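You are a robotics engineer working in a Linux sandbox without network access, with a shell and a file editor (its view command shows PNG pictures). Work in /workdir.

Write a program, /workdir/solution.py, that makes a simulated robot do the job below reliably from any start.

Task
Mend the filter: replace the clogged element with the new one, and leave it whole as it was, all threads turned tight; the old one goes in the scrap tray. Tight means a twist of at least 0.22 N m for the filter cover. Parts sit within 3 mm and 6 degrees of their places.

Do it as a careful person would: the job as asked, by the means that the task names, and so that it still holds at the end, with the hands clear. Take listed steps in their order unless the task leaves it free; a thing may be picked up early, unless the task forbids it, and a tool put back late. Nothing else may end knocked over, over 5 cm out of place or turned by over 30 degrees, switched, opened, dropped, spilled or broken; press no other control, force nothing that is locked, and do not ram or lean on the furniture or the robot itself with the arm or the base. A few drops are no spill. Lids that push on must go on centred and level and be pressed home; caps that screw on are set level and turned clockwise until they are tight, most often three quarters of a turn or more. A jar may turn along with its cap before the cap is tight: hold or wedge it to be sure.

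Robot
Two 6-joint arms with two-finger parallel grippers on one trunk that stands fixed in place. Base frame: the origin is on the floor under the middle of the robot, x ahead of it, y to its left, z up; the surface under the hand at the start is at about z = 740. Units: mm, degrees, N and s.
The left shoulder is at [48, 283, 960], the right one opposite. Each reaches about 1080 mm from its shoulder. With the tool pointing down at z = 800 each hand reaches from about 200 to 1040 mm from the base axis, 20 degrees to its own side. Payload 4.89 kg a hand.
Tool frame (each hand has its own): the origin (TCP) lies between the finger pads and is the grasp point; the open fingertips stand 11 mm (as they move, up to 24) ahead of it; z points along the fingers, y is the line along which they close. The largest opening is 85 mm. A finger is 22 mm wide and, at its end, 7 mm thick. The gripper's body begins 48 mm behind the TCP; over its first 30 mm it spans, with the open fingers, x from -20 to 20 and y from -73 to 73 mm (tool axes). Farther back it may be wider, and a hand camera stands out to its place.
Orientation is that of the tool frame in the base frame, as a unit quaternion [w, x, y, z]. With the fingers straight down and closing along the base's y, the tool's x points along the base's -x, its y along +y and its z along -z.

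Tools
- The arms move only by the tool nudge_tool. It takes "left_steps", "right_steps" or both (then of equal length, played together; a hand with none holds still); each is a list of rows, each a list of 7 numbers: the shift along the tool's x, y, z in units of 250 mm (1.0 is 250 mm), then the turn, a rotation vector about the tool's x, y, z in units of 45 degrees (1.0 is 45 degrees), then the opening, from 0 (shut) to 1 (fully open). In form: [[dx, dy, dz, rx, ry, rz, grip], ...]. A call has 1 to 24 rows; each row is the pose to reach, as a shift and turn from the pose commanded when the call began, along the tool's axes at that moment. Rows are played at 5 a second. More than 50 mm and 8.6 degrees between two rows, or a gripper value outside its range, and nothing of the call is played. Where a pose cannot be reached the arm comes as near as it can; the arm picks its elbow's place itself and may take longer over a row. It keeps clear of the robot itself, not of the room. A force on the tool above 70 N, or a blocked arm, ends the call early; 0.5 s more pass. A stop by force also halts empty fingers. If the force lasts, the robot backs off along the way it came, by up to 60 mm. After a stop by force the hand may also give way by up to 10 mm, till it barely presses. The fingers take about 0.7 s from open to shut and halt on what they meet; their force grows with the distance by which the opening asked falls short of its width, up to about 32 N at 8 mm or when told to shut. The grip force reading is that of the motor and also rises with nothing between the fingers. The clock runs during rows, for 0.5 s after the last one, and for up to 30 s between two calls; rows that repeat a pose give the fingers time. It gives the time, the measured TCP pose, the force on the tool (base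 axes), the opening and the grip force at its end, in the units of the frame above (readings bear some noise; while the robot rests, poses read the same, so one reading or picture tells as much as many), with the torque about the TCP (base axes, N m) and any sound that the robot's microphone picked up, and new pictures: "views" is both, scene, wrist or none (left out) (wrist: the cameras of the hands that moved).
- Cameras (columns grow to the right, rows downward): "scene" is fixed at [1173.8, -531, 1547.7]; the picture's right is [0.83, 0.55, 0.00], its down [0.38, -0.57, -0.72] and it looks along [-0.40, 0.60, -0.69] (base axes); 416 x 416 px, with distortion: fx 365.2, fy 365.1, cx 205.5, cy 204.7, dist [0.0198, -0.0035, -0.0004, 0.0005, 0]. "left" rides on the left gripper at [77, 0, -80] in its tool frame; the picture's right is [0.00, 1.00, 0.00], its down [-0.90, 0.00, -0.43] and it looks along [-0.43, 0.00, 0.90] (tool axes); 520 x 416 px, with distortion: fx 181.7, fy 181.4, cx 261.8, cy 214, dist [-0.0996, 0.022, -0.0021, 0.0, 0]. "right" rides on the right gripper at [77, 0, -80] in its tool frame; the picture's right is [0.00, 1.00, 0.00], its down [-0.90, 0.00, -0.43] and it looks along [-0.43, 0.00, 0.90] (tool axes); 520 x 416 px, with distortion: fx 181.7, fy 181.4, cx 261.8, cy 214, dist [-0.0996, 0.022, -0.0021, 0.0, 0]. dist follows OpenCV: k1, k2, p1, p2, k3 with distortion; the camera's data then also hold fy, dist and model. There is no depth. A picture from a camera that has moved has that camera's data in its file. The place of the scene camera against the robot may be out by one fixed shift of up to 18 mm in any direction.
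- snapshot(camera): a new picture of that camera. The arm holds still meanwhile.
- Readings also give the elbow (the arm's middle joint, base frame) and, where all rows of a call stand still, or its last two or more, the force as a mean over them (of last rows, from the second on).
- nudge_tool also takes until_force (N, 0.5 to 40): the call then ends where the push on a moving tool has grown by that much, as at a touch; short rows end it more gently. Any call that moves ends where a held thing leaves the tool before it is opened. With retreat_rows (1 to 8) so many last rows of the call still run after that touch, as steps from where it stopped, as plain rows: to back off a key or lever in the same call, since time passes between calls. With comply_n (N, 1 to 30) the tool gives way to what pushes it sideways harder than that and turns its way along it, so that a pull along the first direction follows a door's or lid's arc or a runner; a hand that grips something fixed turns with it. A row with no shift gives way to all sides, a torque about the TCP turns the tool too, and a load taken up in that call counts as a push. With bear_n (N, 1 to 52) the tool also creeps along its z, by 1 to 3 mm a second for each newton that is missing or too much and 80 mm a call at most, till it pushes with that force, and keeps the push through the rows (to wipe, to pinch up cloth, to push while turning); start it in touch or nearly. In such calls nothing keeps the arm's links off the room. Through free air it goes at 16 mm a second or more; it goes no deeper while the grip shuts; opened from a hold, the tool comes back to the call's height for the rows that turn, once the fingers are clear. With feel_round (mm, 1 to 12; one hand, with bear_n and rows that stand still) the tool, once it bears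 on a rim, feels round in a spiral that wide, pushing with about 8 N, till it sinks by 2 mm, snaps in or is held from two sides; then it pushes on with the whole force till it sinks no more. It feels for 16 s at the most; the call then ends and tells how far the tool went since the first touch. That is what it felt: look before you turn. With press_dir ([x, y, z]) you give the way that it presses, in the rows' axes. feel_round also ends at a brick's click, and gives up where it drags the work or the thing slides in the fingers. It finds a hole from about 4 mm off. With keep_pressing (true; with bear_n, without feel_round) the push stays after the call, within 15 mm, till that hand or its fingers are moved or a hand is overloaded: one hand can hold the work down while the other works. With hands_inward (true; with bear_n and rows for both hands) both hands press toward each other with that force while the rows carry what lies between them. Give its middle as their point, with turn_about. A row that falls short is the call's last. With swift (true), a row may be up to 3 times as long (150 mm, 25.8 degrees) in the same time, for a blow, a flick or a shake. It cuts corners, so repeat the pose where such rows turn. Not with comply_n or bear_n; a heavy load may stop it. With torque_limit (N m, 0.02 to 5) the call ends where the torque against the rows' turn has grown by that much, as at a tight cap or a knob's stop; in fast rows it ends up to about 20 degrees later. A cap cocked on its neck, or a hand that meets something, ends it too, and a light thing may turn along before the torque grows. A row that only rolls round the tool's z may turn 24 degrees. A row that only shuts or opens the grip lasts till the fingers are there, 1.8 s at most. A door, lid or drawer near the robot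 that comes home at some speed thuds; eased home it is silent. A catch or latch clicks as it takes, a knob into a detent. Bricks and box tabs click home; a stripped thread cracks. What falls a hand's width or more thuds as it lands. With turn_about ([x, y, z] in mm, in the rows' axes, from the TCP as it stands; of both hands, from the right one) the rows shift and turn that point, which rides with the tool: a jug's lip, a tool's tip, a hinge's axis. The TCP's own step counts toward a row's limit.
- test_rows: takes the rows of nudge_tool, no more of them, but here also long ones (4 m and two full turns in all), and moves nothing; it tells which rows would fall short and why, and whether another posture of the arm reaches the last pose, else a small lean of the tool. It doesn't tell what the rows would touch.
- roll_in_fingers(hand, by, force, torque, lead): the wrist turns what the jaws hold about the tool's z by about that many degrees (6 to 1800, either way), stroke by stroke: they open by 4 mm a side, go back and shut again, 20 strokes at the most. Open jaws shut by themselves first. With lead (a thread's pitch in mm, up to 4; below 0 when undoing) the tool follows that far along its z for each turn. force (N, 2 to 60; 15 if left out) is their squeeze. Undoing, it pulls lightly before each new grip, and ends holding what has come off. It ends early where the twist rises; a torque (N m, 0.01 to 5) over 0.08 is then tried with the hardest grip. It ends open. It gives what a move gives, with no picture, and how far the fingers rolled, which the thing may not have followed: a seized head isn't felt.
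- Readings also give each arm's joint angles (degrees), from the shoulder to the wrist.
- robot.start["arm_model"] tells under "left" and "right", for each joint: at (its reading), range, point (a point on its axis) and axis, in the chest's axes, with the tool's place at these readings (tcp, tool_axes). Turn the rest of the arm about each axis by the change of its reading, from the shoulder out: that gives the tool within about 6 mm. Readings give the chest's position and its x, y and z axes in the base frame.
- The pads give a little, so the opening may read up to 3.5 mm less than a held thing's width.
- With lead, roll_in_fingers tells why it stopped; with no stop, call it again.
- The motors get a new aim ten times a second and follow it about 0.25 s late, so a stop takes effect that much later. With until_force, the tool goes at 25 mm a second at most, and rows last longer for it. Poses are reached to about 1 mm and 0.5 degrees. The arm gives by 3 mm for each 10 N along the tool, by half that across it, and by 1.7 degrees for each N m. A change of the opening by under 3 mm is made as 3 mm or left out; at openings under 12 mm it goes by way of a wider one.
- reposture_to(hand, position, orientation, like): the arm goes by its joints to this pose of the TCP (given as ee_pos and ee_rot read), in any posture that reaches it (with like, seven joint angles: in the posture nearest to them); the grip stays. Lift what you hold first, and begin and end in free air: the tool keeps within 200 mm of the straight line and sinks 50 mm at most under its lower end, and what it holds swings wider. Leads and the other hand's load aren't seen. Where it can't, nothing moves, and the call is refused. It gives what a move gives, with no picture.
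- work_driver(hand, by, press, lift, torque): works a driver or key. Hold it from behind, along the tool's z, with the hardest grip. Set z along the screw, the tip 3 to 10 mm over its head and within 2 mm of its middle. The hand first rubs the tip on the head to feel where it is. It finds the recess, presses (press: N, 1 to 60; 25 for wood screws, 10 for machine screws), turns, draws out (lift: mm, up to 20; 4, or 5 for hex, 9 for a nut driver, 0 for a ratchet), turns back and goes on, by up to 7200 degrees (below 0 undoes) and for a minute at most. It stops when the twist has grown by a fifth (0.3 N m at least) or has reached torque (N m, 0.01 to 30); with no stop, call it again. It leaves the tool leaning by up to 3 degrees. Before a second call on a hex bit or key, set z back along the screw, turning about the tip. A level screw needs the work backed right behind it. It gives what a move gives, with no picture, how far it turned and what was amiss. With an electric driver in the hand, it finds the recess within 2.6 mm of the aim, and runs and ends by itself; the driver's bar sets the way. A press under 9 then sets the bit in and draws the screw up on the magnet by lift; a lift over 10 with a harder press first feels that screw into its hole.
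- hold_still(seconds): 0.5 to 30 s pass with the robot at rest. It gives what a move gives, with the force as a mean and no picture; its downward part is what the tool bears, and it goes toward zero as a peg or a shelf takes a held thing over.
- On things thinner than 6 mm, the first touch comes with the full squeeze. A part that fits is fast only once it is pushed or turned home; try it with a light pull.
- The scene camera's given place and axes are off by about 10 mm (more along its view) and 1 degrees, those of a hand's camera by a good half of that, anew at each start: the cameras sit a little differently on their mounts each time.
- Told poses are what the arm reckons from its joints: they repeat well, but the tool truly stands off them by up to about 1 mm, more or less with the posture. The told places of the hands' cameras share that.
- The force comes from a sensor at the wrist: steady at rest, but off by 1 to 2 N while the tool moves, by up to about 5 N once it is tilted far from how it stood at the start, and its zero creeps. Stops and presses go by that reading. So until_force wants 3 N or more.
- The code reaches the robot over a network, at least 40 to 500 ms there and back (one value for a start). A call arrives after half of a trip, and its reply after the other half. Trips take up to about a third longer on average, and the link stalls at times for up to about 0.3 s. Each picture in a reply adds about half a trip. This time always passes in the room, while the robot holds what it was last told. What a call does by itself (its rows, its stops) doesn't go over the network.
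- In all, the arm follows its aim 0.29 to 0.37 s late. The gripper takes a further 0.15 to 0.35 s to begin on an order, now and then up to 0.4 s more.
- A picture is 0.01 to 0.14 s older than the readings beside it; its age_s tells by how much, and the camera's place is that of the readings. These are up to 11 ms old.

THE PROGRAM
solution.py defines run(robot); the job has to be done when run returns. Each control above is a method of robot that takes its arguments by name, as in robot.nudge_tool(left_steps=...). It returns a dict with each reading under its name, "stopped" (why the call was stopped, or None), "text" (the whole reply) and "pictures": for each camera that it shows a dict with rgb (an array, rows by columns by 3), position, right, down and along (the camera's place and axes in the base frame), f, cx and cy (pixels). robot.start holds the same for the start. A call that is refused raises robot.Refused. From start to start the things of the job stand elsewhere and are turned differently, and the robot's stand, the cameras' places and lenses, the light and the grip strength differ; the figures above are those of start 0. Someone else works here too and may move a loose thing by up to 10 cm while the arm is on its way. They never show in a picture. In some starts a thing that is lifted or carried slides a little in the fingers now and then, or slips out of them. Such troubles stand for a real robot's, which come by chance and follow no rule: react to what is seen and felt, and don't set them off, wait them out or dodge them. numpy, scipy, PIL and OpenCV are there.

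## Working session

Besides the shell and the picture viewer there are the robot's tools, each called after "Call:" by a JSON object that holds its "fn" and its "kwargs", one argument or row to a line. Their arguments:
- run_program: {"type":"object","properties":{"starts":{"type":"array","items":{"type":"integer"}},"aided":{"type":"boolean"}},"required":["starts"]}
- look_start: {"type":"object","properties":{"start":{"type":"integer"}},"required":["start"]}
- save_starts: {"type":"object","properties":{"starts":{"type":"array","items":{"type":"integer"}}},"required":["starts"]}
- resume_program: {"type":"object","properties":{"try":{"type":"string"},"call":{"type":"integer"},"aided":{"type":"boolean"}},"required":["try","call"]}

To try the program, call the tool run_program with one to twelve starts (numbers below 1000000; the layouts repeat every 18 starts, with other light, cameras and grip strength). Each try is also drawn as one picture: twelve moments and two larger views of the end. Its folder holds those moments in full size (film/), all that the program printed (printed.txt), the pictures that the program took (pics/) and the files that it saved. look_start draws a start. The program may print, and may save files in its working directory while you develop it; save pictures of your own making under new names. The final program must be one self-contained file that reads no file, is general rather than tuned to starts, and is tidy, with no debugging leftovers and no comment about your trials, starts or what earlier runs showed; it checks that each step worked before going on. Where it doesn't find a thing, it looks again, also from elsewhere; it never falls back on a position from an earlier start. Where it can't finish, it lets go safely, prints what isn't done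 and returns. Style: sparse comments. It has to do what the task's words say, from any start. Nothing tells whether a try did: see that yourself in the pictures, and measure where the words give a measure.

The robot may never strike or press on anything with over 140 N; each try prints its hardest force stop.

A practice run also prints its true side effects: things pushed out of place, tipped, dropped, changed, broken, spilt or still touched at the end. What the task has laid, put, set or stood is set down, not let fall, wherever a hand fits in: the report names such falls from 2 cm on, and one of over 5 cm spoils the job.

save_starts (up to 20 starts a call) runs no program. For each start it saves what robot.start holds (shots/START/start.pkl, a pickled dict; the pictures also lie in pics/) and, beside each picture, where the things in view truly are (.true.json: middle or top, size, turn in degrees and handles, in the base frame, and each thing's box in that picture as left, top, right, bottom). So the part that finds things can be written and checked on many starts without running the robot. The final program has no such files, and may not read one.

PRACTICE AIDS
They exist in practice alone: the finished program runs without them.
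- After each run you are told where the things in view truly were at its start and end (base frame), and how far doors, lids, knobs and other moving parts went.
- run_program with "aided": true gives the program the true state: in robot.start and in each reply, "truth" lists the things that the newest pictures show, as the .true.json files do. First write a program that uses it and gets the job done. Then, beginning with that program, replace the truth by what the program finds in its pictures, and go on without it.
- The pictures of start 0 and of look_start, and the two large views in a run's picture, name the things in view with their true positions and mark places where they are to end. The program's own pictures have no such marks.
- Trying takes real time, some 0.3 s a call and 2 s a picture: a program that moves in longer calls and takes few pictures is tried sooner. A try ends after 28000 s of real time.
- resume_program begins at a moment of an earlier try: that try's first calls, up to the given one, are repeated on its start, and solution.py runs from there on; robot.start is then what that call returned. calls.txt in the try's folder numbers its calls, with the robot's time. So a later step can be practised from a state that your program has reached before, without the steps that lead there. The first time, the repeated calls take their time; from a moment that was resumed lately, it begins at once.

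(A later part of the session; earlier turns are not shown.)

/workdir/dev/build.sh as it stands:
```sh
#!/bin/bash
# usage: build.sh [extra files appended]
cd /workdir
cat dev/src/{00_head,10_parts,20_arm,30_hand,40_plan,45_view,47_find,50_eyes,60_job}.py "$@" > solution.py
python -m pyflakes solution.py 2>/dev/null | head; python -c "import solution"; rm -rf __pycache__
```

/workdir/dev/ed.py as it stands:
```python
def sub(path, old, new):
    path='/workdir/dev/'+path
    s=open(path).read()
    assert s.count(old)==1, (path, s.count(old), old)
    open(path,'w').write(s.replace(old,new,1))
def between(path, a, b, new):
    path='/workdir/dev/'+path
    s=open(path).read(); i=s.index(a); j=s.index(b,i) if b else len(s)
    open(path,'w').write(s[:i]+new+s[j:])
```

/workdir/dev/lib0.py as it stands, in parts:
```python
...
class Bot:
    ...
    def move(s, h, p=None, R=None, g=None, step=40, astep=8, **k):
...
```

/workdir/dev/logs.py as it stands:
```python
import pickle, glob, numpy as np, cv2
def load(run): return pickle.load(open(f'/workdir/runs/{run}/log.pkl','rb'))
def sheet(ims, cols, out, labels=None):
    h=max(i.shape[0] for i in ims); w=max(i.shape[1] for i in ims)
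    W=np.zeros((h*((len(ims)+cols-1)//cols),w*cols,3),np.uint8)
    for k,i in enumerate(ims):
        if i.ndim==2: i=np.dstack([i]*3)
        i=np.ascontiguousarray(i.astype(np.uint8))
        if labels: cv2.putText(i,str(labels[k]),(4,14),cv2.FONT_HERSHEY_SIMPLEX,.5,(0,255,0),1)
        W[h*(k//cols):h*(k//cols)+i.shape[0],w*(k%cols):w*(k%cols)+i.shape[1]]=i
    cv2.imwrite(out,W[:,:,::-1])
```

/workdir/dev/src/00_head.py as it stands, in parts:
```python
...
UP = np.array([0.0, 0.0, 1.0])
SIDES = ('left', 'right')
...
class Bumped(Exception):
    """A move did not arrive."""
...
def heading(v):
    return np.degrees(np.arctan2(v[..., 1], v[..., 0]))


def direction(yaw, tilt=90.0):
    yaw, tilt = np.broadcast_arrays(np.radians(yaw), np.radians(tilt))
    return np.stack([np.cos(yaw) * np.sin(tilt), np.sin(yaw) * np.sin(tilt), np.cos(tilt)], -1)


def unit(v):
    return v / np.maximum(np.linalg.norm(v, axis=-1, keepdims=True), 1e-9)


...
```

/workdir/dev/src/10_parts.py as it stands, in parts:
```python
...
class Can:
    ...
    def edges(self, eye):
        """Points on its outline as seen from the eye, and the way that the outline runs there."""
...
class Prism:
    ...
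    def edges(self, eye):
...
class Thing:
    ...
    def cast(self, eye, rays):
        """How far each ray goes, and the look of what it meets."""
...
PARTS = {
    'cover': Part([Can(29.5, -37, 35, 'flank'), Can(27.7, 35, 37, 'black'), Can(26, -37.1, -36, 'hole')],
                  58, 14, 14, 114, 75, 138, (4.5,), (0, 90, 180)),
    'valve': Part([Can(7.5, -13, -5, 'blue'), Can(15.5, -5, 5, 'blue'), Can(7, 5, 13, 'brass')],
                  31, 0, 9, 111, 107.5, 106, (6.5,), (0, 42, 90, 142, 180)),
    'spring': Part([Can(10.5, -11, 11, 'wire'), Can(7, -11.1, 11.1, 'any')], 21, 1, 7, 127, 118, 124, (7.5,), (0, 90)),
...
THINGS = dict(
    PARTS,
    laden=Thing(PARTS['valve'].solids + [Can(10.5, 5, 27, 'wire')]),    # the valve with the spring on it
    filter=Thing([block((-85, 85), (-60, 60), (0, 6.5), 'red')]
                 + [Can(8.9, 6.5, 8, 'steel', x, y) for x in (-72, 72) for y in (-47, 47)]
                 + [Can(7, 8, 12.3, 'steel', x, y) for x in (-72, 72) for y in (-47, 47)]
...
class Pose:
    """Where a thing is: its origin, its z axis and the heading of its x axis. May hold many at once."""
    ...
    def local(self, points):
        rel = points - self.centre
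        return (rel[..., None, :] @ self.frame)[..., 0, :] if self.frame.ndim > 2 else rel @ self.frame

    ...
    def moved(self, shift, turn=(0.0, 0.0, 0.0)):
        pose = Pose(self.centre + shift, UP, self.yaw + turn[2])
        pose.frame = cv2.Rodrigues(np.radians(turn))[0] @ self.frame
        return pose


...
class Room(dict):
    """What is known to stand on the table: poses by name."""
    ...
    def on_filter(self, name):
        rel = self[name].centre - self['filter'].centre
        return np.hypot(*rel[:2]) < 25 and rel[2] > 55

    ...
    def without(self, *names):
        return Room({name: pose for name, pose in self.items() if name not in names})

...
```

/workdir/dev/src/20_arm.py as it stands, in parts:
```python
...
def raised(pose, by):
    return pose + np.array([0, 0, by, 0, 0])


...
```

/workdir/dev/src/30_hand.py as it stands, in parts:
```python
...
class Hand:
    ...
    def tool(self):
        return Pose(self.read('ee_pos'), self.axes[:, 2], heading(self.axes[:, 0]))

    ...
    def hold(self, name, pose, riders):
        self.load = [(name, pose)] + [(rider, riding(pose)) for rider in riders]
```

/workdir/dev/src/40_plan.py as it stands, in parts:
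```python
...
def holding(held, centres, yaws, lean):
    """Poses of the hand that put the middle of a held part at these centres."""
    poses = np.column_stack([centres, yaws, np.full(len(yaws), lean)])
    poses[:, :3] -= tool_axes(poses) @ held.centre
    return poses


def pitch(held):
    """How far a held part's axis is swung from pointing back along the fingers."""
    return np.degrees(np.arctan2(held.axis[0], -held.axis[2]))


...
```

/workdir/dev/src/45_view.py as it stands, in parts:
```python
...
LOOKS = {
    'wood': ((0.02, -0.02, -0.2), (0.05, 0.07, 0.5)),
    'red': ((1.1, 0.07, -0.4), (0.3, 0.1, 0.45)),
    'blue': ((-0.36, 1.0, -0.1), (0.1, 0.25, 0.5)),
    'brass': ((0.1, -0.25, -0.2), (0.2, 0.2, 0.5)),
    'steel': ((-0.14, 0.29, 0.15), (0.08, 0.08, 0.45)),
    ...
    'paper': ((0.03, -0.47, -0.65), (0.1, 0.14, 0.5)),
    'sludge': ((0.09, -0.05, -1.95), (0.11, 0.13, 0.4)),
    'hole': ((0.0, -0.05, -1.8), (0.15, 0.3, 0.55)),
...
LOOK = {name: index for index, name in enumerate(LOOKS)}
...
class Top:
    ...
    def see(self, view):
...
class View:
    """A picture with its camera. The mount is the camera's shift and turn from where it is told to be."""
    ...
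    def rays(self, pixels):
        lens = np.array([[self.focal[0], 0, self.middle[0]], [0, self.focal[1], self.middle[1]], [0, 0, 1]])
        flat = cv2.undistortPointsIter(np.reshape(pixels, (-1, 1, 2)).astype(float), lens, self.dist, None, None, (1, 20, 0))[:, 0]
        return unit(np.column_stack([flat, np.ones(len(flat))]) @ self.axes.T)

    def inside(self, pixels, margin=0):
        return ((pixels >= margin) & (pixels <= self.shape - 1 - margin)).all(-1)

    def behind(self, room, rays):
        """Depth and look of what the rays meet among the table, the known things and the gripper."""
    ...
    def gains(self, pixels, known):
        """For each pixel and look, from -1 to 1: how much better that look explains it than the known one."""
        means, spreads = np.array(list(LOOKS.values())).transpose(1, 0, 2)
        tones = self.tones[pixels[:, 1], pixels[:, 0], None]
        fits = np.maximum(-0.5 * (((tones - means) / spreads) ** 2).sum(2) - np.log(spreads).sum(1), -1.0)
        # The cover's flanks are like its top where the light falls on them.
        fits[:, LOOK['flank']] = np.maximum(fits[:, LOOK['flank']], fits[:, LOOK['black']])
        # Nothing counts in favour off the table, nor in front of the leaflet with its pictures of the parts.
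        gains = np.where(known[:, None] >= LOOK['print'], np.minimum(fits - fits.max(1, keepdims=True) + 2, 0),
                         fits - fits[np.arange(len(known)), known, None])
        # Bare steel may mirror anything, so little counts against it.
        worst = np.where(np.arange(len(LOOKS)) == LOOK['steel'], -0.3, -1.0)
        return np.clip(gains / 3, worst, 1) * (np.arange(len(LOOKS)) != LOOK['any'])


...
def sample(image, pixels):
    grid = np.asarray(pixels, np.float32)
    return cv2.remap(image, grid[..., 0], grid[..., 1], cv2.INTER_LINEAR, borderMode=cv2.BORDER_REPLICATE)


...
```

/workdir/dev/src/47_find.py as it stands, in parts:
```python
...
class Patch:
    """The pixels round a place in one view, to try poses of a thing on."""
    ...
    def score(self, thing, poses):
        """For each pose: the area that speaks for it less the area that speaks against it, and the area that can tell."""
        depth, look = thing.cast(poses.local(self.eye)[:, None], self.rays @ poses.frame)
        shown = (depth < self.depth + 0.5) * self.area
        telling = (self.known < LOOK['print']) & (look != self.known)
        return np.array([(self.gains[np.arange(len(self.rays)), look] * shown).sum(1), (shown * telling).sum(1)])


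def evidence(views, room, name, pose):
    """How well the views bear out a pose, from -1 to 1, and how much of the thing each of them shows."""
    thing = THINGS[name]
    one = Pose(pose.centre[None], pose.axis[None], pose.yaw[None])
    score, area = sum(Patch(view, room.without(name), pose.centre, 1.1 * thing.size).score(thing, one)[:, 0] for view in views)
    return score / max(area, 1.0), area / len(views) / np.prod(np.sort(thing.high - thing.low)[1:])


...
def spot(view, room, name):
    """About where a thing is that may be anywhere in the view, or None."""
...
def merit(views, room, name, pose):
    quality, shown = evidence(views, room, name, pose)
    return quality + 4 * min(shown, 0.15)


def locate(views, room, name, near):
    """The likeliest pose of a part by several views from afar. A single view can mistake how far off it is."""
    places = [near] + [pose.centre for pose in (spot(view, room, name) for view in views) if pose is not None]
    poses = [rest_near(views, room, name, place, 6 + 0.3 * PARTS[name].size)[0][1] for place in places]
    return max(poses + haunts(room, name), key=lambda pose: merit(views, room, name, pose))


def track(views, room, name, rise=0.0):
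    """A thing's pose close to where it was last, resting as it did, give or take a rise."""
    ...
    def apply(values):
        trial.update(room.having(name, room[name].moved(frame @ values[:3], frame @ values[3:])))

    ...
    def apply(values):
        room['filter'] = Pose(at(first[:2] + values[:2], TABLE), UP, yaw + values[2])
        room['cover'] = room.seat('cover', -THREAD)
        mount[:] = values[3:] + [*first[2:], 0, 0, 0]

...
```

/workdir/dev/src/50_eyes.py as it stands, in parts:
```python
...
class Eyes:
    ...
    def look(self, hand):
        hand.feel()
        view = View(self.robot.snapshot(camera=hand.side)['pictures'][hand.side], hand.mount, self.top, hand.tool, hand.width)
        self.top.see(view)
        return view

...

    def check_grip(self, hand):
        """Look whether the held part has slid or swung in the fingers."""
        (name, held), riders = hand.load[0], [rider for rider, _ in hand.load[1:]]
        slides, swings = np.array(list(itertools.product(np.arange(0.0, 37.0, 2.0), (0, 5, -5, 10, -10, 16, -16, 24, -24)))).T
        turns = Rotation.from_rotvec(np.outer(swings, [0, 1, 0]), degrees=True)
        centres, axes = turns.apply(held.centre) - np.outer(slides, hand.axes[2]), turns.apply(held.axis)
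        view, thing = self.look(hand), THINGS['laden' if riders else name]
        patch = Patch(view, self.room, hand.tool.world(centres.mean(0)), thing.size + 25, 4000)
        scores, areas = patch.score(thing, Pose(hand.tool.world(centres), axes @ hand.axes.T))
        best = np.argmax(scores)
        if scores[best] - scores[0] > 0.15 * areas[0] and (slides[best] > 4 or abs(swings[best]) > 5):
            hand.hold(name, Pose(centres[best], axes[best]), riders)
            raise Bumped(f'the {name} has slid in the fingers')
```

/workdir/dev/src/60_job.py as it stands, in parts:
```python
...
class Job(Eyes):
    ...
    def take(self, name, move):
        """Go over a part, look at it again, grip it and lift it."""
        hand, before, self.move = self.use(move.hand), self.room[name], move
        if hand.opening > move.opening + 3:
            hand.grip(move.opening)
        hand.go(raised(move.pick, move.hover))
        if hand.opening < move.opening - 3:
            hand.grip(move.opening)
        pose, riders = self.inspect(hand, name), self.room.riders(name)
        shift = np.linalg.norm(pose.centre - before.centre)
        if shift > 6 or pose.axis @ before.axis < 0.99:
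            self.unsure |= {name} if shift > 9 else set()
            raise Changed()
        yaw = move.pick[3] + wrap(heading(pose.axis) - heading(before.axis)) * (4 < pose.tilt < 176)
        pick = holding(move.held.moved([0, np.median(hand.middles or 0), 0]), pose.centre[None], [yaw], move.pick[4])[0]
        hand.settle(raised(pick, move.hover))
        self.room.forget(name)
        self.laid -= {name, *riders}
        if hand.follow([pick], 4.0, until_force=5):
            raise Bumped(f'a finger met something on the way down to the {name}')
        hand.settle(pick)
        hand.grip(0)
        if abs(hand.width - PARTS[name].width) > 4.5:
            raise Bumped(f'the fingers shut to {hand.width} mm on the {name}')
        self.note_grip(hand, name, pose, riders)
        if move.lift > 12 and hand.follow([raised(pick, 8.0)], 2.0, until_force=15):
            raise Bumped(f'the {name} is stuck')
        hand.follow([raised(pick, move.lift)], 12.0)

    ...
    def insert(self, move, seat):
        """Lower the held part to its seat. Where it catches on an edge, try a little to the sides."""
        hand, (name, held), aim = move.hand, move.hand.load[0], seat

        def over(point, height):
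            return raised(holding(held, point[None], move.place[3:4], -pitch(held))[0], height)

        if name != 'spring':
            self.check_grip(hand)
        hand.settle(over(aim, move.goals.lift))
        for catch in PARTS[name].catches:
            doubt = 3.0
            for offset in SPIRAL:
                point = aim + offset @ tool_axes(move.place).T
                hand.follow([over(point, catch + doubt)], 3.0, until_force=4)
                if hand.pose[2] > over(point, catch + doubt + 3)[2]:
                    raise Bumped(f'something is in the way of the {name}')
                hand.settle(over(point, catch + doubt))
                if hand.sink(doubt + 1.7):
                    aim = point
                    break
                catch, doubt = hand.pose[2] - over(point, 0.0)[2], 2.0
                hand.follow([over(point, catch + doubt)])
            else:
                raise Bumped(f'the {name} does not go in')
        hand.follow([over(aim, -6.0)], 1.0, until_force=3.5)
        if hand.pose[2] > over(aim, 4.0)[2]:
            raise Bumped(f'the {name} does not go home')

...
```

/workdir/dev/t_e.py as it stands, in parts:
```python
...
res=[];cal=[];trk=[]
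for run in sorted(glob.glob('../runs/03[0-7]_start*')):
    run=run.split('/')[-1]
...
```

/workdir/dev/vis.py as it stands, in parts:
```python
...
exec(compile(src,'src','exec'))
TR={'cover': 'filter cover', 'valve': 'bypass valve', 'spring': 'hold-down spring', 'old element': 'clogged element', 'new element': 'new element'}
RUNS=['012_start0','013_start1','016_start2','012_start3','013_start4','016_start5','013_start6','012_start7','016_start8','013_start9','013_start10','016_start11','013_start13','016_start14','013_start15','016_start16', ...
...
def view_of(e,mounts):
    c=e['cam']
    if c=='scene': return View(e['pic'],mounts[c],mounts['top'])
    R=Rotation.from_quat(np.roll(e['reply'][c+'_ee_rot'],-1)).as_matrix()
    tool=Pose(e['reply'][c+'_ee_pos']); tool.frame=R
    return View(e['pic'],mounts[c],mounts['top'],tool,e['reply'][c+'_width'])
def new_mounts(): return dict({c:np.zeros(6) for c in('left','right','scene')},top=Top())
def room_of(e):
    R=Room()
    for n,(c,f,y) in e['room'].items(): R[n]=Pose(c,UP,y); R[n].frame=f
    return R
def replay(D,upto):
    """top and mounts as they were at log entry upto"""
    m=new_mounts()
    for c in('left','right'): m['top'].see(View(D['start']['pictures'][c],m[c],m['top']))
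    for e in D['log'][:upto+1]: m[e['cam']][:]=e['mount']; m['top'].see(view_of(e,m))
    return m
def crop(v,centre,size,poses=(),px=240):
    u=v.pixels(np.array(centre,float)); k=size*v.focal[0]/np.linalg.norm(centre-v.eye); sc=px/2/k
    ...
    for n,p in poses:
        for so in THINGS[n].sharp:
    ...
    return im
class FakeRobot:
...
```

View /tmp/a.png

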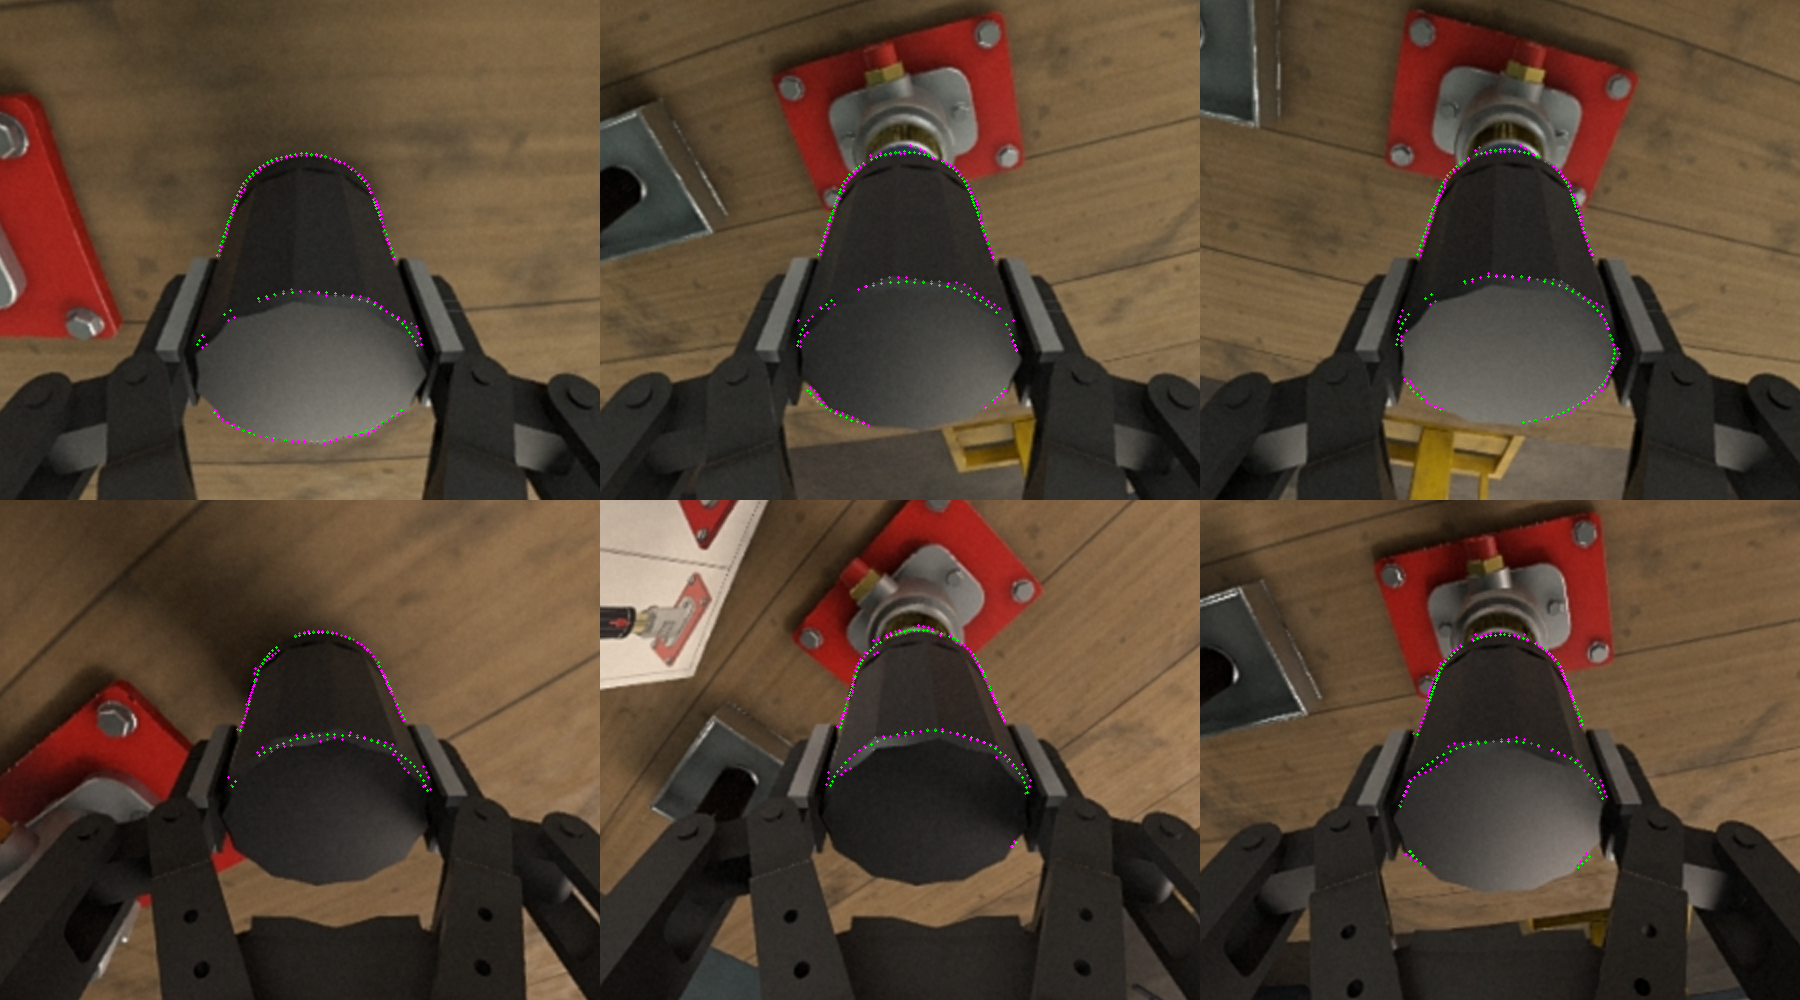

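```bash
cd /workdir/dev; cat > t_f.py <<'E'
"""held pose by edges, at the grip and over the filter"""
from vis import *
import glob
def rim_profile(view, room, name, way, slides):
    pose = room[name]
    points, runs = (np.vstack(both) for both in zip(*(solid.edges(pose.local(view.eye)) for solid in THINGS[name].sharp)))
    world = pose.world(points)
    pixels = view.pixels(world)
    normals = unit((view.pixels(pose.world(points + 0.1 * runs)) - pixels)[:, ::-1] * [1, -1])
    seen = view.behind(room, unit(world - view.eye))[0] > np.linalg.norm(world - view.eye, axis=1) - 0.3
    a, b = (view.behind(room, view.rays(pixels + side * normals))[1] for side in (-0.15, 0.15))
    seen &= a != b
    px = view.pixels(world[seen] + slides[:, None, None] * way)
    soft = cv2.GaussianBlur(view.beside_wood, (0, 0), 0.7)
    ch = np.linalg.norm(sample(soft, px + normals[seen]) - sample(soft, px - normals[seen]), axis=2)
    return np.sqrt(ch).mean(1)
slides=np.arange(-4,10.1,.25)
rows={}
for run in sorted(glob.glob('../runs/03[5-7]_start*')):
    run=run.split('/')[-1]; D=load(run); L=D['log']; m=new_mounts()
    for c in('left','right'): m['top'].see(View(D['start']['pictures'][c],m[c],m['top']))
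    for e in L[:9]: m['top'].see(view_of(e,m))
    last=None
    for i,e in enumerate(L):
        tag=e['tag'].split('/')[-1]
        if not tag.startswith(('note_grip','check_grip')) or not e['load']: continue
        n=e['load'][0][0]; t=e['truth'].get(TR[n])
        if not t: continue
        m[e['cam']][:]=e['mount']; v=view_of(e,m); R=room_of(e)
        for k,c,a in e['load']: R[k]=Pose(v.tool.world(c),v.tool.frame@a)
        P=rim_profile(v,R,n,-UP,slides); s=slides[P.argmax()]
        tr=v.tool.local(np.array(t['centre']))[2]-e['load'][0][1][2]
        if tag.startswith('note'): last=(s,tr,P); continue
        if last is None: continue
        row=(s-tr,s-last[0]-(tr-last[1]))
        rows.setdefault(n,[]).append(row)
        if abs(tr)>1.5 or np.abs(row).max()>1.5: print(run,i,n,'slide %.1f %.1f'%(tr,last[1]),s,last[0])
for n,r in rows.items():
    r=np.array(r); print(n,len(r),r.mean(0),r.std(0),np.abs(r).max(0))
E
python t_f.py
```

```text
035_start3 35 valve slide 0.1 -0.0 -1.5 -0.25
035_start7 40 cover slide 0.5 0.1 -3.0 0.5
036_start12 38 valve slide 0.3 -0.0 -1.25 -0.5
036_start16 38 cover slide 0.8 0.1 10.0 5.5
036_start16 50 cover slide 0.3 0.1 -3.25 -3.0
037_start100 38 cover slide 0.9 0.1 -2.5 2.0
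037_start101 37 cover slide 0.3 0.1 -1.25 -0.5
037_start103 78 cover slide 4.1 0.1 4.25 0.25
037_start103 90 cover slide 4.7 0.1 0.5 -0.25
037_start106 40 cover slide 0.5 0.1 0.5 -3.25
new element 30 [-0.34  0.13] [0.43 0.4 ] [0.95 0.85]
valve 30 [-0.42 -0.21] [0.65 0.63] [1.6 1.4]
cover 33 [-0.09 -0.26] [2.1  1.63] [9.21 5.3 ]
```

```bash
cd /workdir/dev; cat > t_f.py <<'E'
"""held pose by edges, at the grip and over the filter"""
from vis import *
import glob
slides=np.arange(-4,10.1,.5)
def far_rim(view, name, pose, slides):
    part=PARTS[name]; away=heading(pose.centre-view.eye)
    ring=pose.centre+37*UP+28.5*direction(away+np.arange(-35,36,2.0))
    px=view.pixels(ring-slides[:,None,None]*UP); n=unit(view.pixels(ring+0.1*(ring-pose.centre)*[1,1,0])-view.pixels(ring))
    soft = cv2.GaussianBlur(view.beside_wood, (0, 0), 0.8)
    ch = np.linalg.norm(sample(soft, px + 1.5*n) - sample(soft, px - 1.5*n), axis=2)
    return np.sqrt(ch).mean(1)
rows={}
for run in sorted(glob.glob('../runs/03[5-7]_start*')):
    run=run.split('/')[-1]; D=load(run); L=D['log']; m=new_mounts()
    for c in('left','right'): m['top'].see(View(D['start']['pictures'][c],m[c],m['top']))
    for e in L[:9]: m['top'].see(view_of(e,m))
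    last=None
    for i,e in enumerate(L):
        tag=e['tag'].split('/')[-1]
        if not tag.startswith(('note_grip','check_grip')) or not e['load']: continue
        n=e['load'][0][0]; t=e['truth'].get(TR[n])
        if not t: continue
        m[e['cam']][:]=e['mount']; v=view_of(e,m); R=room_of(e)
        k,c,a=e['load'][0]; p=Pose(v.tool.world(c),v.tool.frame@a); thing=THINGS['laden' if len(e['load'])>1 else n]
        patch=Patch(v,R,p.centre,thing.size+10,12000)
        sc,ar=patch.score(thing,Pose(p.centre-slides[:,None]*UP,np.tile(p.axis,(len(slides),1))))
        s=slides[sc.argmax()]
        s2=slides[far_rim(v,n,p,slides).argmax()] if n=='cover' else s
        tr=v.tool.local(np.array(t['centre']))[2]-e['load'][0][1][2]
        if tag.startswith('note'): last=(s,tr,s2); continue
        if last is None: continue
        row=(s-tr,s-last[0]-(tr-last[1]),s2-tr,s2-last[2]-(tr-last[1]))
        rows.setdefault(n,[]).append(row)
        if abs(tr)>1.5 or np.abs(row).max()>1.8: print(run,i,n,'slide %.1f %.1f'%(tr,last[1]),s,last[0],s2,last[2])
for n,r in rows.items():
    r=np.array(r); print(n,len(r),r.mean(0),r.std(0),np.abs(r).max(0))
E
python t_f.py
```

```text
035_start2 32 valve slide 0.5 -0.0 -1.5 -1.0 -1.5 -1.0
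035_start3 35 valve slide 0.1 -0.0 -1.5 0.5 -1.5 0.5
035_start3 40 cover slide 0.2 0.1 0.0 -0.5 -1.5 0.5
035_start7 35 valve slide 0.2 -0.0 -2.0 -1.5 -2.0 -1.5
035_start7 40 cover slide 0.5 0.1 -2.5 -1.0 0.5 0.5
036_start15 30 new element slide -0.5 0.1 1.5 0.5 1.5 0.5
036_start16 38 cover slide 0.8 0.1 10.0 7.5 4.5 4.5
036_start16 50 cover slide 0.3 0.1 -3.0 -3.5 1.0 1.0
037_start101 37 cover slide 0.3 0.1 -4.0 -1.0 -0.5 0.5
037_start103 78 cover slide 4.1 0.1 4.0 -0.5 4.0 0.5
037_start103 90 cover slide 4.7 0.1 4.0 -1.0 5.0 0.5
037_start106 30 new element slide -0.1 0.1 2.0 1.0 2.0 1.0
037_start106 40 cover slide 0.5 0.1 -3.5 -2.5 0.5 0.5
037_start16 37 cover slide 0.5 0.1 -4.0 -3.0 1.0 1.0
new element 30 [0.5  0.12 0.5  0.12] [0.65 0.62 0.65 0.62] [2.1 1.6 2.1 1.6]
valve 30 [-0.76 -0.02 -0.76 -0.02] [0.67 0.71 0.67 0.71] [2.2 2.1 2.2 2.1]
cover 33 [-0.61 -0.07  0.38 -0.25] [2.17 0.93 0.78 0.5 ] [9.21 3.2  3.71 2.1 ]
```

```bash
cd /workdir/dev; python - <<'E'
from ed import *
between('src/50_eyes.py', '    def check_grip', None, '''    def check_grip(self, hand):
        """Look whether the held part has moved in the fingers. A short, straight slide is allowed for."""
        (name, held), riders = hand.load[0], [rider for rider, _ in hand.load[1:]]
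        slides, swings = np.array(list(itertools.product(np.r_[0.0:6.0, 6:37:2], (0, 5, -5, 10, -10, 16, -16, 24, -24)))).T
        turns = Rotation.from_rotvec(np.outer(swings, [0, 1, 0]), degrees=True)
        centres, axes = turns.apply(held.centre) - np.outer(slides, hand.axes[2]), turns.apply(held.axis)
        view, thing = self.look(hand), THINGS['laden' if riders else name]
        patch = Patch(view, self.room, hand.tool.world(centres.mean(0)), thing.size + 25, 12000)
        scores, areas = patch.score(thing, Pose(hand.tool.world(centres), axes @ hand.axes.T))
        best, slight = np.argmax(scores), np.argmax(np.where((swings == 0) & (slides <= 6), scores, -np.inf))
        if scores[best] - scores[0] > 0.15 * areas[0] and (slides[best] > 6 or abs(swings[best]) > 5):
            hand.hold(name, Pose(centres[best], axes[best]), riders)
            raise Bumped(f'the {name} has slid in the fingers')
        if slides[slight] > 2:
            hand.hold(name, Pose(centres[slight], axes[slight]), riders)
''')
sub('src/60_job.py', """        hand, (name, held), aim = move.hand, move.hand.load[0], seat

        def over(point, height):
            return raised(holding(held, point[None], move.place[3:4], -pitch(held))[0], height)

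        if name != 'spring':
            self.check_grip(hand)
""", """        hand, aim = move.hand, seat
        if hand.load[0][0] != 'spring':
            self.check_grip(hand)
        name, held = hand.load[0]

        def over(point, height):
            return raised(holding(held, point[None], move.place[3:4], -pitch(held))[0], height)

""")
E
cat > t_f.py <<'E'
from vis import *
import glob,time
class H: pass
rows={}
for run in sorted(glob.glob('../runs/03[0-7]_start*')):
    run=run.split('/')[-1]
    try: D=load(run)
    except Exception: continue
    L=D['log']; m=new_mounts()
    for c in('left','right'): m['top'].see(View(D['start']['pictures'][c],m[c],m['top']))
    for e in L[:9]: m['top'].see(view_of(e,m))
    for i,e in enumerate(L):
        tag=e['tag'].split('/')[-1]
        if not tag.startswith('check_grip') or not e['load']: continue
        n=e['load'][0][0]; t=e['truth'].get(TR[n])
        if not t: continue
        m[e['cam']][:]=e['mount']; v=view_of(e,m)
        J=Job(FakeRobot(D['start'])); J.reply=e['reply']; J.room=room_of(e); h=J.hands[SIDES.index(e['cam'])]; J.look=lambda h:v
        h.load=[(k,Pose(c,a)) for k,c,a in e['load']]; z0=h.load[0][1].centre[2]
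        t0=time.time()
        try: J.check_grip(h); b=0
        except Bumped: b=1
        s=h.load[0][1].centre[2]-z0; tr=v.tool.local(np.array(t['centre']))[2]-z0
        rows.setdefault(n,[]).append(s-tr)
        if b or abs(s)>0.1 or abs(tr)>1.5: print(run,i,n,b,'%.1f true %.1f'%(s,tr),t['tilt'],'%.1fs'%(time.time()-t0))
for n,r in rows.items(): print(n,len(r),np.abs(r).max())
E
python t_f.py
grep -n "look #" ../runs/037_start104/trace.txt | sed -n '24,42p'; grep -B3 "q 0.24" ../runs/037_start105/trace.txt
```

```text
036_start16 38 cover 0 6.0 true 0.8 0 0.1s
037_start103 78 cover 0 4.0 true 4.1 0 0.1s
037_start103 90 cover 0 4.0 true 4.7 0 0.1s
new element 30 0.7015526779977534
valve 30 0.7062969512928845
cover 33 5.211267663590217
75:  401 look #23 right [ 717.  -180.5  900.1    9.     9.9]
78:  404   look #24 right [ 716.7 -180.4  969.9    9.1    0.2]
81:  407     look #25 right [ 850.8 -181.9  938.6    7.3   -0.1]
82:  413     look #26 right [ 850.9 -181.6  939.2 -112.4   -0.1]
85:  428     look #27 left [830.2 212.9 875.3 114.4  -0.1]
86:  433     look #28 left [830.2 212.9 874.9  -5.3  -0.2]
87:  438     look #29 left [ 830.9  213.2  875.1 -125.3    0.4]
89:  454   look #30 right [ 715.7 -180.4  969.2 -110.9    0.3]
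92:  458     look #31 right [ 850.  -179.5  939.7 -112.4    0.2]
93:  463     look #32 right [ 851.1 -179.7  938.9    7.6    0. ]
96:  478     look #33 left [830.7 211.8 874.8 114.4  -0. ]
97:  485     look #34 left [830.7 211.5 875.3  -5.3   0.4]
98:  490     look #35 left [ 831.2  212.1  875.  -125.5   -0.1]
100:  508   look #36 left [ 476.5 -179.3  970.9 -165.1    0.1]
102:  513   look #37 left [ 477.  -180.3  970.1  -44.5    0.2]
104:  522   look #38 right [ 717.1 -422.4  969.7  -12.     0.1]
107:  527     look #39 right [ 852.1 -177.7  940.3 -112.4   -0.1]
108:  532     look #40 right [ 851.5 -177.7  938.8    7.6    0.2]
111:  540     look #41 right [ 849.7 -178.5  878.9 -112.     0.1]
  585   look #44 right [ 757.4 -289.4  879.5 -120.3    0.1]
  591   look #45 right [ 758.2 -290.   879.1   -0.5   -0.2]
  591     confirm tray: tray: [ 760.5 -289.6  740. ] t0 off [  0.5   0.4 -16. ] true t0 q 0.98 0.85
  591     confirm old element: old element: [ 758.3 -289.5  784.1] t0 off [0.3 0.5 0.1] true t0 q 0.24 0.76
```

```bash
cd /workdir/dev; cat > t_a.py <<'E'
from vis import *
ims=[]
for run,ii in (('037_start104',(25,26,41)),('037_start105',(44,45)),('037_start107',(44,))):
  D=load(run)
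  for i in ii:
    m=replay(D,i); e=D['log'][i]; v=view_of(e,m); R=room_of(e)
    p=Pose(e['truth']['clogged element']['centre']); R['old element']=p
    print(run,i,evidence([v],R,'old element',p))
    ims.append(crop(v,p.centre,70,[('old element',p)],400))
    u=v.pixels(p.centre+40*UP+14*direction(np.arange(0,360,45.))).astype(int); print(v.tones[u[:,1],u[:,0]].T)
sheet(ims,3,'/tmp/a.png')
E
python t_a.py
```

```text
037_start104 25 (np.float64(0.23954920375465508), np.float64(0.7119172178471813))
[[-0.18 -0.18 -0.18 -0.19 -0.19 -0.19 -0.19 -0.18]
 [ 0.36  0.37  0.36  0.35  0.35  0.35  0.36  0.37]
 [ 0.58  0.57  0.52  0.54  0.52  0.54  0.52  0.54]]
037_start104 26 (np.float64(0.09738080718696167), np.float64(0.7094181383365118))
[[-0.22 -0.21 -0.21 -0.22 -0.22 -0.21 -0.21 -0.22]
 [ 0.34  0.33  0.33  0.34  0.33  0.34  0.32  0.34]
 [ 0.12  0.12  0.15  0.21  0.18  0.17  0.11  0.11]]
037_start104 41 (np.float64(0.2033962121114632), np.float64(0.7937933694179715))
[[-0.22 -0.21 -0.22 -0.21 -0.21 -0.21 -0.22 -0.22]
 [ 0.32  0.33  0.33  0.33  0.33  0.33  0.32  0.32]
 [ 0.13  0.15  0.19  0.23  0.2   0.15  0.1   0.09]]
037_start105 44 (np.float64(0.15999169875062286), np.float64(0.759430175836538))
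[[-0.21 -0.21 -0.22 -0.22 -0.22 -0.22 -0.22 -0.21]
 [ 0.34  0.34  0.33  0.34  0.34  0.33  0.33  0.33]
 [ 0.15  0.09  0.22  0.29  0.27  0.26  0.16  0.13]]
037_start105 45 (np.float64(0.2892840952368985), np.float64(0.7712842545895884))
[[-0.19 -0.19 -0.19 -0.19 -0.2  -0.2  -0.2  -0.19]
 [ 0.35  0.35  0.36  0.36  0.37  0.36  0.36  0.35]
 [ 0.52  0.57  0.57  0.49  0.49  0.44  0.44  0.48]]
037_start107 44 (np.float64(-190.15485777232846), np.float64(0.0))
[[-0.2  -0.2  -0.19 -0.2  -0.2  -0.2  -0.19 -0.2 ]
 [ 0.33  0.32  0.33  0.33  0.33  0.33  0.33  0.32]
 [-0.11 -0.09 -0.1  -0.07 -0.07 -0.09 -0.12 -0.09]]
```

View /tmp/a.png

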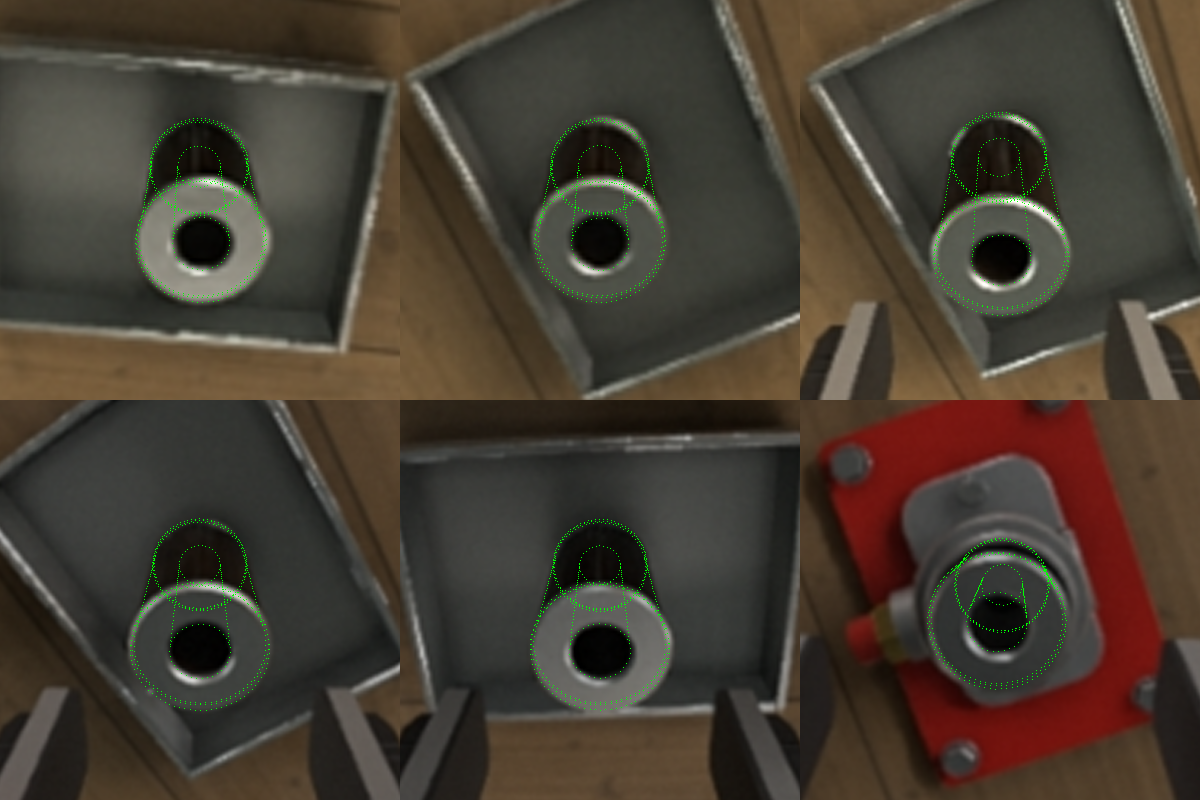

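```bash
cd /workdir/dev; cat > t_g.py <<'E'
from vis import *
import glob
Q=[];N=[]
for run in sorted(glob.glob('../runs/03[5-7]_start*')):
    run=run.split('/')[-1]; D=load(run); L=D['log']; m=new_mounts()
    for c in('left','right'): m['top'].see(View(D['start']['pictures'][c],m[c],m['top']))
    for e in L[:9]: m['top'].see(view_of(e,m))
    for i,e in enumerate(L):
        t=e['truth'].get('clogged element')
        if not t or t['centre'][2]>790 or e['load'] or 'tray' not in e['room'] or t['tilt']>3: continue
        if not e['tag'].startswith(('check','search','examine')): continue
        m[e['cam']][:]=e['mount']; v=view_of(e,m); R=room_of(e); p=Pose(t['centre'])
        if np.linalg.norm(v.eye-p.centre)>330: continue
        q,s=evidence([v],R,'old element',p)
        if s>0.3:
            Q.append(q); N.append(max(evidence([v],R,'old element',p.moved(d*direction(R['tray'].yaw)))[0] for d in(-42,42)))
print(len(Q),np.percentile(Q,[0,2,10,50]),np.percentile(N,[50,90,98,100]))
E
python t_g.py; python - <<'E'
from ed import *
sub('src/45_view.py', """        # Bare steel may mirror anything, so little counts against it.
        worst = np.where(np.arange(len(LOOKS)) == LOOK['steel'], -0.3, -1.0)
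""", """        # Bare steel may mirror anything, so little counts against it, and nothing in front of the tray.
        worst = np.where(np.arange(len(LOOKS)) == LOOK['steel'], -0.3 * (known[:, None] != LOOK['metal']), -1.0)
""")
E
python t_g.py
```

```text
192 [-0.15 -0.04  0.21  0.49] [-0.36  0.15  0.62  0.83]
192 [-0.12 -0.04  0.24  0.5 ] [-0.31  0.15  0.62  0.84]
```

```bash
cd /workdir/dev; cat > t_a.py <<'E'
from vis import *
for run,ii in (('037_start104',(25,26,41)),('037_start105',(44,45))):
  D=load(run)
  for i in ii:
    m=replay(D,i); e=D['log'][i]; v=view_of(e,m); R=room_of(e).without('old element')
    p=Pose(e['truth']['clogged element']['centre']); th=THINGS['old element']
    P=Patch(v,R,p.centre,1.1*th.size,4000); d,l=th.cast(p.local(P.eye),P.rays@p.frame); sh=d<P.depth+.5
    g=P.gains[np.arange(len(l)),l]; names=list(LOOKS)
    print(run,i,evidence([v],R,'old element',p),[(names[a],names[b],int(k.sum()),round(g[k].mean(),2)) for a in set(l[sh]) for b in set(P.known[sh]) if (k:=sh&(l==a)&(P.known==b)).any()])
    px=v.pixels(p.centre+np.outer(np.arange(-30,31,15),UP)+18.8*unit((v.eye-p.centre)*[1,1,0])).astype(int); print(v.tones[px[:,1],px[:,0]].T)
E
python t_a.py
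cat > t_h.py <<'E'
from vis import *
import glob
for n,look in (('old element','sludge'),('new element','paper')):
  A=[]
  for run in sorted(glob.glob('../runs/03[5-7]_start*')):
    run=run.split('/')[-1]; D=load(run); L=D['log']; m=new_mounts()
    for i,e in enumerate(L):
        t=e['truth'].get(TR[n])
        if not t or t['centre'][2]>790 or e['load'] or t['tilt']>3 or i<9 or i%2: continue
        m[e['cam']][:]=e['mount']; v=view_of(e,m); R=room_of(e).without(n); p=Pose(t['centre'])
        if np.linalg.norm(v.eye-p.centre)>330: continue
        a=heading(v.eye-p.centre)
        W=np.array([p.centre+z*UP+18.8*direction(a+b) for z in np.arange(-22,23,5) for b in (-40,-20,0,20,40)])
        px=v.pixels(W); ok=v.inside(px,2)&(v.behind(R,unit(W-v.eye))[0]>np.linalg.norm(W-v.eye,axis=1))
        if np.hypot(*(v.eye-p.centre)[:2])<50: continue
        px=px[ok].round().astype(int); A.append(v.tones[px[:,1],px[:,0]])
  A=np.vstack(A); print(n,len(A),LOOKS[look]); print(np.percentile(A,[2,10,25,50,75,90,98],axis=0).T)
E
python t_h.py
```

```text
037_start104 25 (np.float64(0.24486409069293277), np.float64(0.7119172178471813)) [('sludge', 'metal', 425, np.float64(0.04)), ('steel', 'metal', 580, np.float64(0.42))]
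[[-0.14 -0.13 -0.1  -0.05 -0.14]
 [ 0.16  0.15  0.13  0.08  0.2 ]
 [-0.99 -0.88 -0.83 -0.95 -0.59]]
037_start104 26 (np.float64(0.10674261725334704), np.float64(0.7094181383365118)) [('sludge', 'metal', 477, np.float64(0.06)), ('steel', 'metal', 661, np.float64(0.13))]
[[-0.13 -0.02  0.06  0.12  0.03]
 [ 0.23  0.07  0.01 -0.09  0.01]
 [-0.51 -1.05 -1.14 -1.2  -0.92]]
037_start104 41 (np.float64(0.20862197405889002), np.float64(0.7937933694179715)) [('sludge', 'metal', 629, np.float64(0.29)), ('steel', 'metal', 686, np.float64(0.18))]
[[-0.15 -0.05 -0.02  0.02  0.04]
 [ 0.26  0.1   0.1   0.05 -0.01]
 [-0.48 -1.08 -0.91 -0.97 -1.08]]
037_start105 44 (np.float64(0.17071078880600762), np.float64(0.759430175836538)) [('sludge', 'metal', 474, np.float64(0.14)), ('steel', 'metal', 691, np.float64(0.2))]
[[-0.17 -0.08  0.02  0.08 -0.02]
 [ 0.22  0.16  0.04 -0.05  0.09]
 [-0.78 -0.85 -1.04 -1.09 -0.85]]
037_start105 45 (np.float64(0.29563039112175776), np.float64(0.7712842545895884)) [('sludge', 'metal', 441, np.float64(0.14)), ('steel', 'metal', 641, np.float64(0.41))]
[[-0.2  -0.17 -0.1  -0.06 -0.08]
 [ 0.3   0.18  0.12  0.08  0.13]
 [-0.62 -0.94 -1.11 -1.17 -1.13]]
old element 4507 ((0.09, -0.05, -1.95), (0.11, 0.13, 0.4))
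[[-0.13 -0.07 -0.02  0.04  0.1   0.15  0.22]
 [-0.21 -0.13 -0.07 -0.    0.07  0.13  0.2 ]
 [-2.41 -2.15 -1.85 -1.46 -1.25 -1.09 -0.93]]
new element 7785 ((0.03, -0.47, -0.65), (0.1, 0.14, 0.5))
[[-0.1  -0.08 -0.05 -0.01  0.07  0.15  0.29]
 [-0.82 -0.68 -0.58 -0.44 -0.36 -0.32 -0.21]
 [-1.44 -1.21 -0.93 -0.47 -0.09  0.1   0.27]]
```

```bash
cd /workdir/dev; cat > t_g.py <<'E'
import sys
from vis import *
import glob
if len(sys.argv)>1:
    x=list(map(float,sys.argv[1].split(','))); LOOKS['sludge']=(x[:3],x[3:])
Q=[];F=[];H=[];S=[]
for run in sorted(glob.glob('../runs/03[67]_start*')):
    run=run.split('/')[-1]; D=load(run); L=D['log']; m=new_mounts()
    for c in('left','right'): m['top'].see(View(D['start']['pictures'][c],m[c],m['top']))
    for e in L[:9]: m['top'].see(view_of(e,m))
    true=None
    for i,e in enumerate(L[:60]):
        t=e['truth'].get('clogged element'); true=t or true
        if not true or e['load'] or 'tray' not in e['room'] or 'cover' not in e['room']: continue
        m[e['cam']][:]=e['mount']; v=view_of(e,m); R=room_of(e); p=Pose(true['centre'])
        if t and e['tag'].startswith('check') and p.centre[2]<790 and e['cam']=='right' and np.linalg.norm(v.eye-p.centre)<230:
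            Q.append(evidence([v],R,'old element',p)[0])
        if t and 'take old' in e['tag'] and p.centre[2]>800:
            R['old element']=Pose(p.centre+[1,-1,0]); H.append((np.linalg.norm((track([v],R,'old element').centre-p.centre)[:2]),evidence([v],R,'old element',p)[0]))
        if i%3==0 and p.centre[2]<790:
            s=spot(v,R.without('old element'),'old element')
            F.append(s is not None and np.linalg.norm(s.centre-p.centre)>45 and not Room(R,x=s).on_filter('x'))
            if t and evidence([v],R,'old element',p)[1]>0.4: S.append(s is not None and np.linalg.norm(s.centre-p.centre)<45)
H=np.array(H)
print(LOOKS['sludge'],'tray q',len(Q),np.percentile(Q,[0,10,50]),'housing',np.percentile(H[:,0],[50,90,100]),np.percentile(H[:,1],[0,10,50]),'false',sum(F),len(F),'found',sum(S),len(S))
E
export OMP_NUM_THREADS=1; time ((python t_g.py; python t_g.py 0.04,0.02,-1.5,0.1,0.13,0.5) > /tmp/o1 2>&1 & (python t_g.py 0.04,0.02,-1.65,0.1,0.12,0.42; python t_g.py 0.02,0.03,-1.45,0.1,0.11,0.4) > /tmp/o2 2>&1; wait); cat /tmp/o1 /tmp/o2
```

```text
((0.09, -0.05, -1.95), (0.11, 0.13, 0.4)) tray q 64 [0.17 0.29 0.41] housing [0.68 1.04 1.26] [-190.15    0.35    0.58] false 0 105 found 32 47
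([0.04, 0.02, -1.5], [0.1, 0.13, 0.5]) tray q 64 [0.28 0.35 0.46] housing [0.67 1.09 1.25] [-129.      0.5     0.66] false 0 105 found 40 47
([0.04, 0.02, -1.65], [0.1, 0.12, 0.42]) tray q 64 [0.25 0.34 0.45] housing [0.67 1.09 1.24] [-132.51    0.46    0.63] false 1 105 found 40 47
([0.02, 0.03, -1.45], [0.1, 0.11, 0.4]) tray q 64 [0.28 0.35 0.45] housing [0.68 1.09 1.25] [-126.28    0.5     0.6 ] false 1 105 found 42 47
real	1m33.540s
user	3m1.849s
sys	0m2.035s
```

```bash
cd /workdir/dev; python - <<'E'
from ed import *
sub('src/45_view.py', "'sludge': ((0.09, -0.05, -1.95), (0.11, 0.13, 0.4))", "'sludge': ((0.04, 0.02, -1.5), (0.1, 0.13, 0.5))")
E
cat > t_a.py <<'E'
from vis import *
run='037_start104'; D=load(run); L=D['log']
for ii in ((25,26),(31,32),(39,40)):
    m=replay(D,ii[1]); V=[view_of(L[i],m) for i in ii]; R=room_of(L[ii[0]]); near=R['old element'].centre; R=R.without('old element')
    print([ (s.centre,merit(V,R,'old element',s)) for v in V if (s:=spot(v,R,'old element'))])
    p=locate(V,R,'old element',near); print(p.centre,p.tilt,evidence(V,R,'old element',p), R['cover'].centre, L[ii[1]]['truth'].get('filter cover',{}).get('centre'))
ims=[crop(V[1],np.array([830,212,780.]),110,[('cover',R['cover'])],400),cv2.resize(V[1].picture['rgb'],(500,400))[:,100:]]
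sheet(ims,2,'/tmp/a.png')
E
python t_a.py
```

```text
[(array([ 847.93, -181.43,  784.1 ]), np.float64(0.8540579216666201))]
[ 849.87 -179.4   784.1 ] 0.0 (np.float64(0.2941176493075317), np.float64(0.6965360185051881)) [840.99 240.34 777.1 ] [841.0, 240.0, 777.0]
[(array([ 848.46, -178.99,  784.1 ]), np.float64(0.8646543343893001))]
[ 850.15 -178.55  784.1 ] 0.0 (np.float64(0.2865603630120982), np.float64(0.7154594084187239)) [840.99 240.34 777.1 ] [841.0, 240.0, 777.0]
[(array([ 848.15, -181.75,  784.1 ]), np.float64(0.815170771450342))]
[ 849.48 -180.49  784.1 ] 0.0 (np.float64(0.25092235620278663), np.float64(0.7065074073890845)) [840.99 240.34 777.1 ] [841.0, 240.0, 777.0]
```

```bash
cd /workdir; cat dev/stress.py dev/which.py; dev/build.sh dev/trace.py
```

```text
DROPS = {}
_play = Hand.play
def play(self, rows, **options):
    if self.load and self.opening == 0 and self.load[0][0] in DROPS:
        name = self.load[0][0]
        rows = np.array(rows, float)
        moved = np.linalg.norm(np.diff(np.vstack([np.zeros(3), rows[:, :3]]), axis=0), axis=1).cumsum()
        if moved[-1] >= DROPS[name] and options.get('until_force', 10) == 10 and moved[-1] > 8:
            k = int(np.searchsorted(moved, DROPS.pop(name)))
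            rows = np.vstack([rows, [rows[-1]] * 4])[:min(k + 4, 24)]
            steps = [[float(v) for v in (*row[:3] / 250, *row[3:] / 45, 0 if i < k - 1 else min(1, (PARTS[name].width + 14) / 85))] for i, row in enumerate(rows)]
            self.job.reply = self.job.robot.nudge_tool(**{self.side + '_steps': steps})
            self.job.reply = self.job.robot.nudge_tool(**{self.side + '_steps': [[0.0] * 7] * 3})
            say('FORCED DROP', name, self.pose)
            raise Dropped()
        DROPS[name] -= moved[-1]
    return _play(self, rows, **options)
Hand.play = play
_run2 = run
def run(robot):
    rng = np.random.default_rng(int(abs(robot.start['pictures']['left']['f']) * 1e4) + int(abs(robot.start['left_ee_pos'][0]) * 10))
    DROPS.clear()
    for name in WHICH(rng):
        DROPS[name] = rng.uniform(15, {'cover': 750, 'valve': 600, 'spring': 200, 'new element': 260}.get(name, 400))
    print(DROPS)
    _run2(robot)
WHICH = lambda rng: ['valve', 'spring']
```

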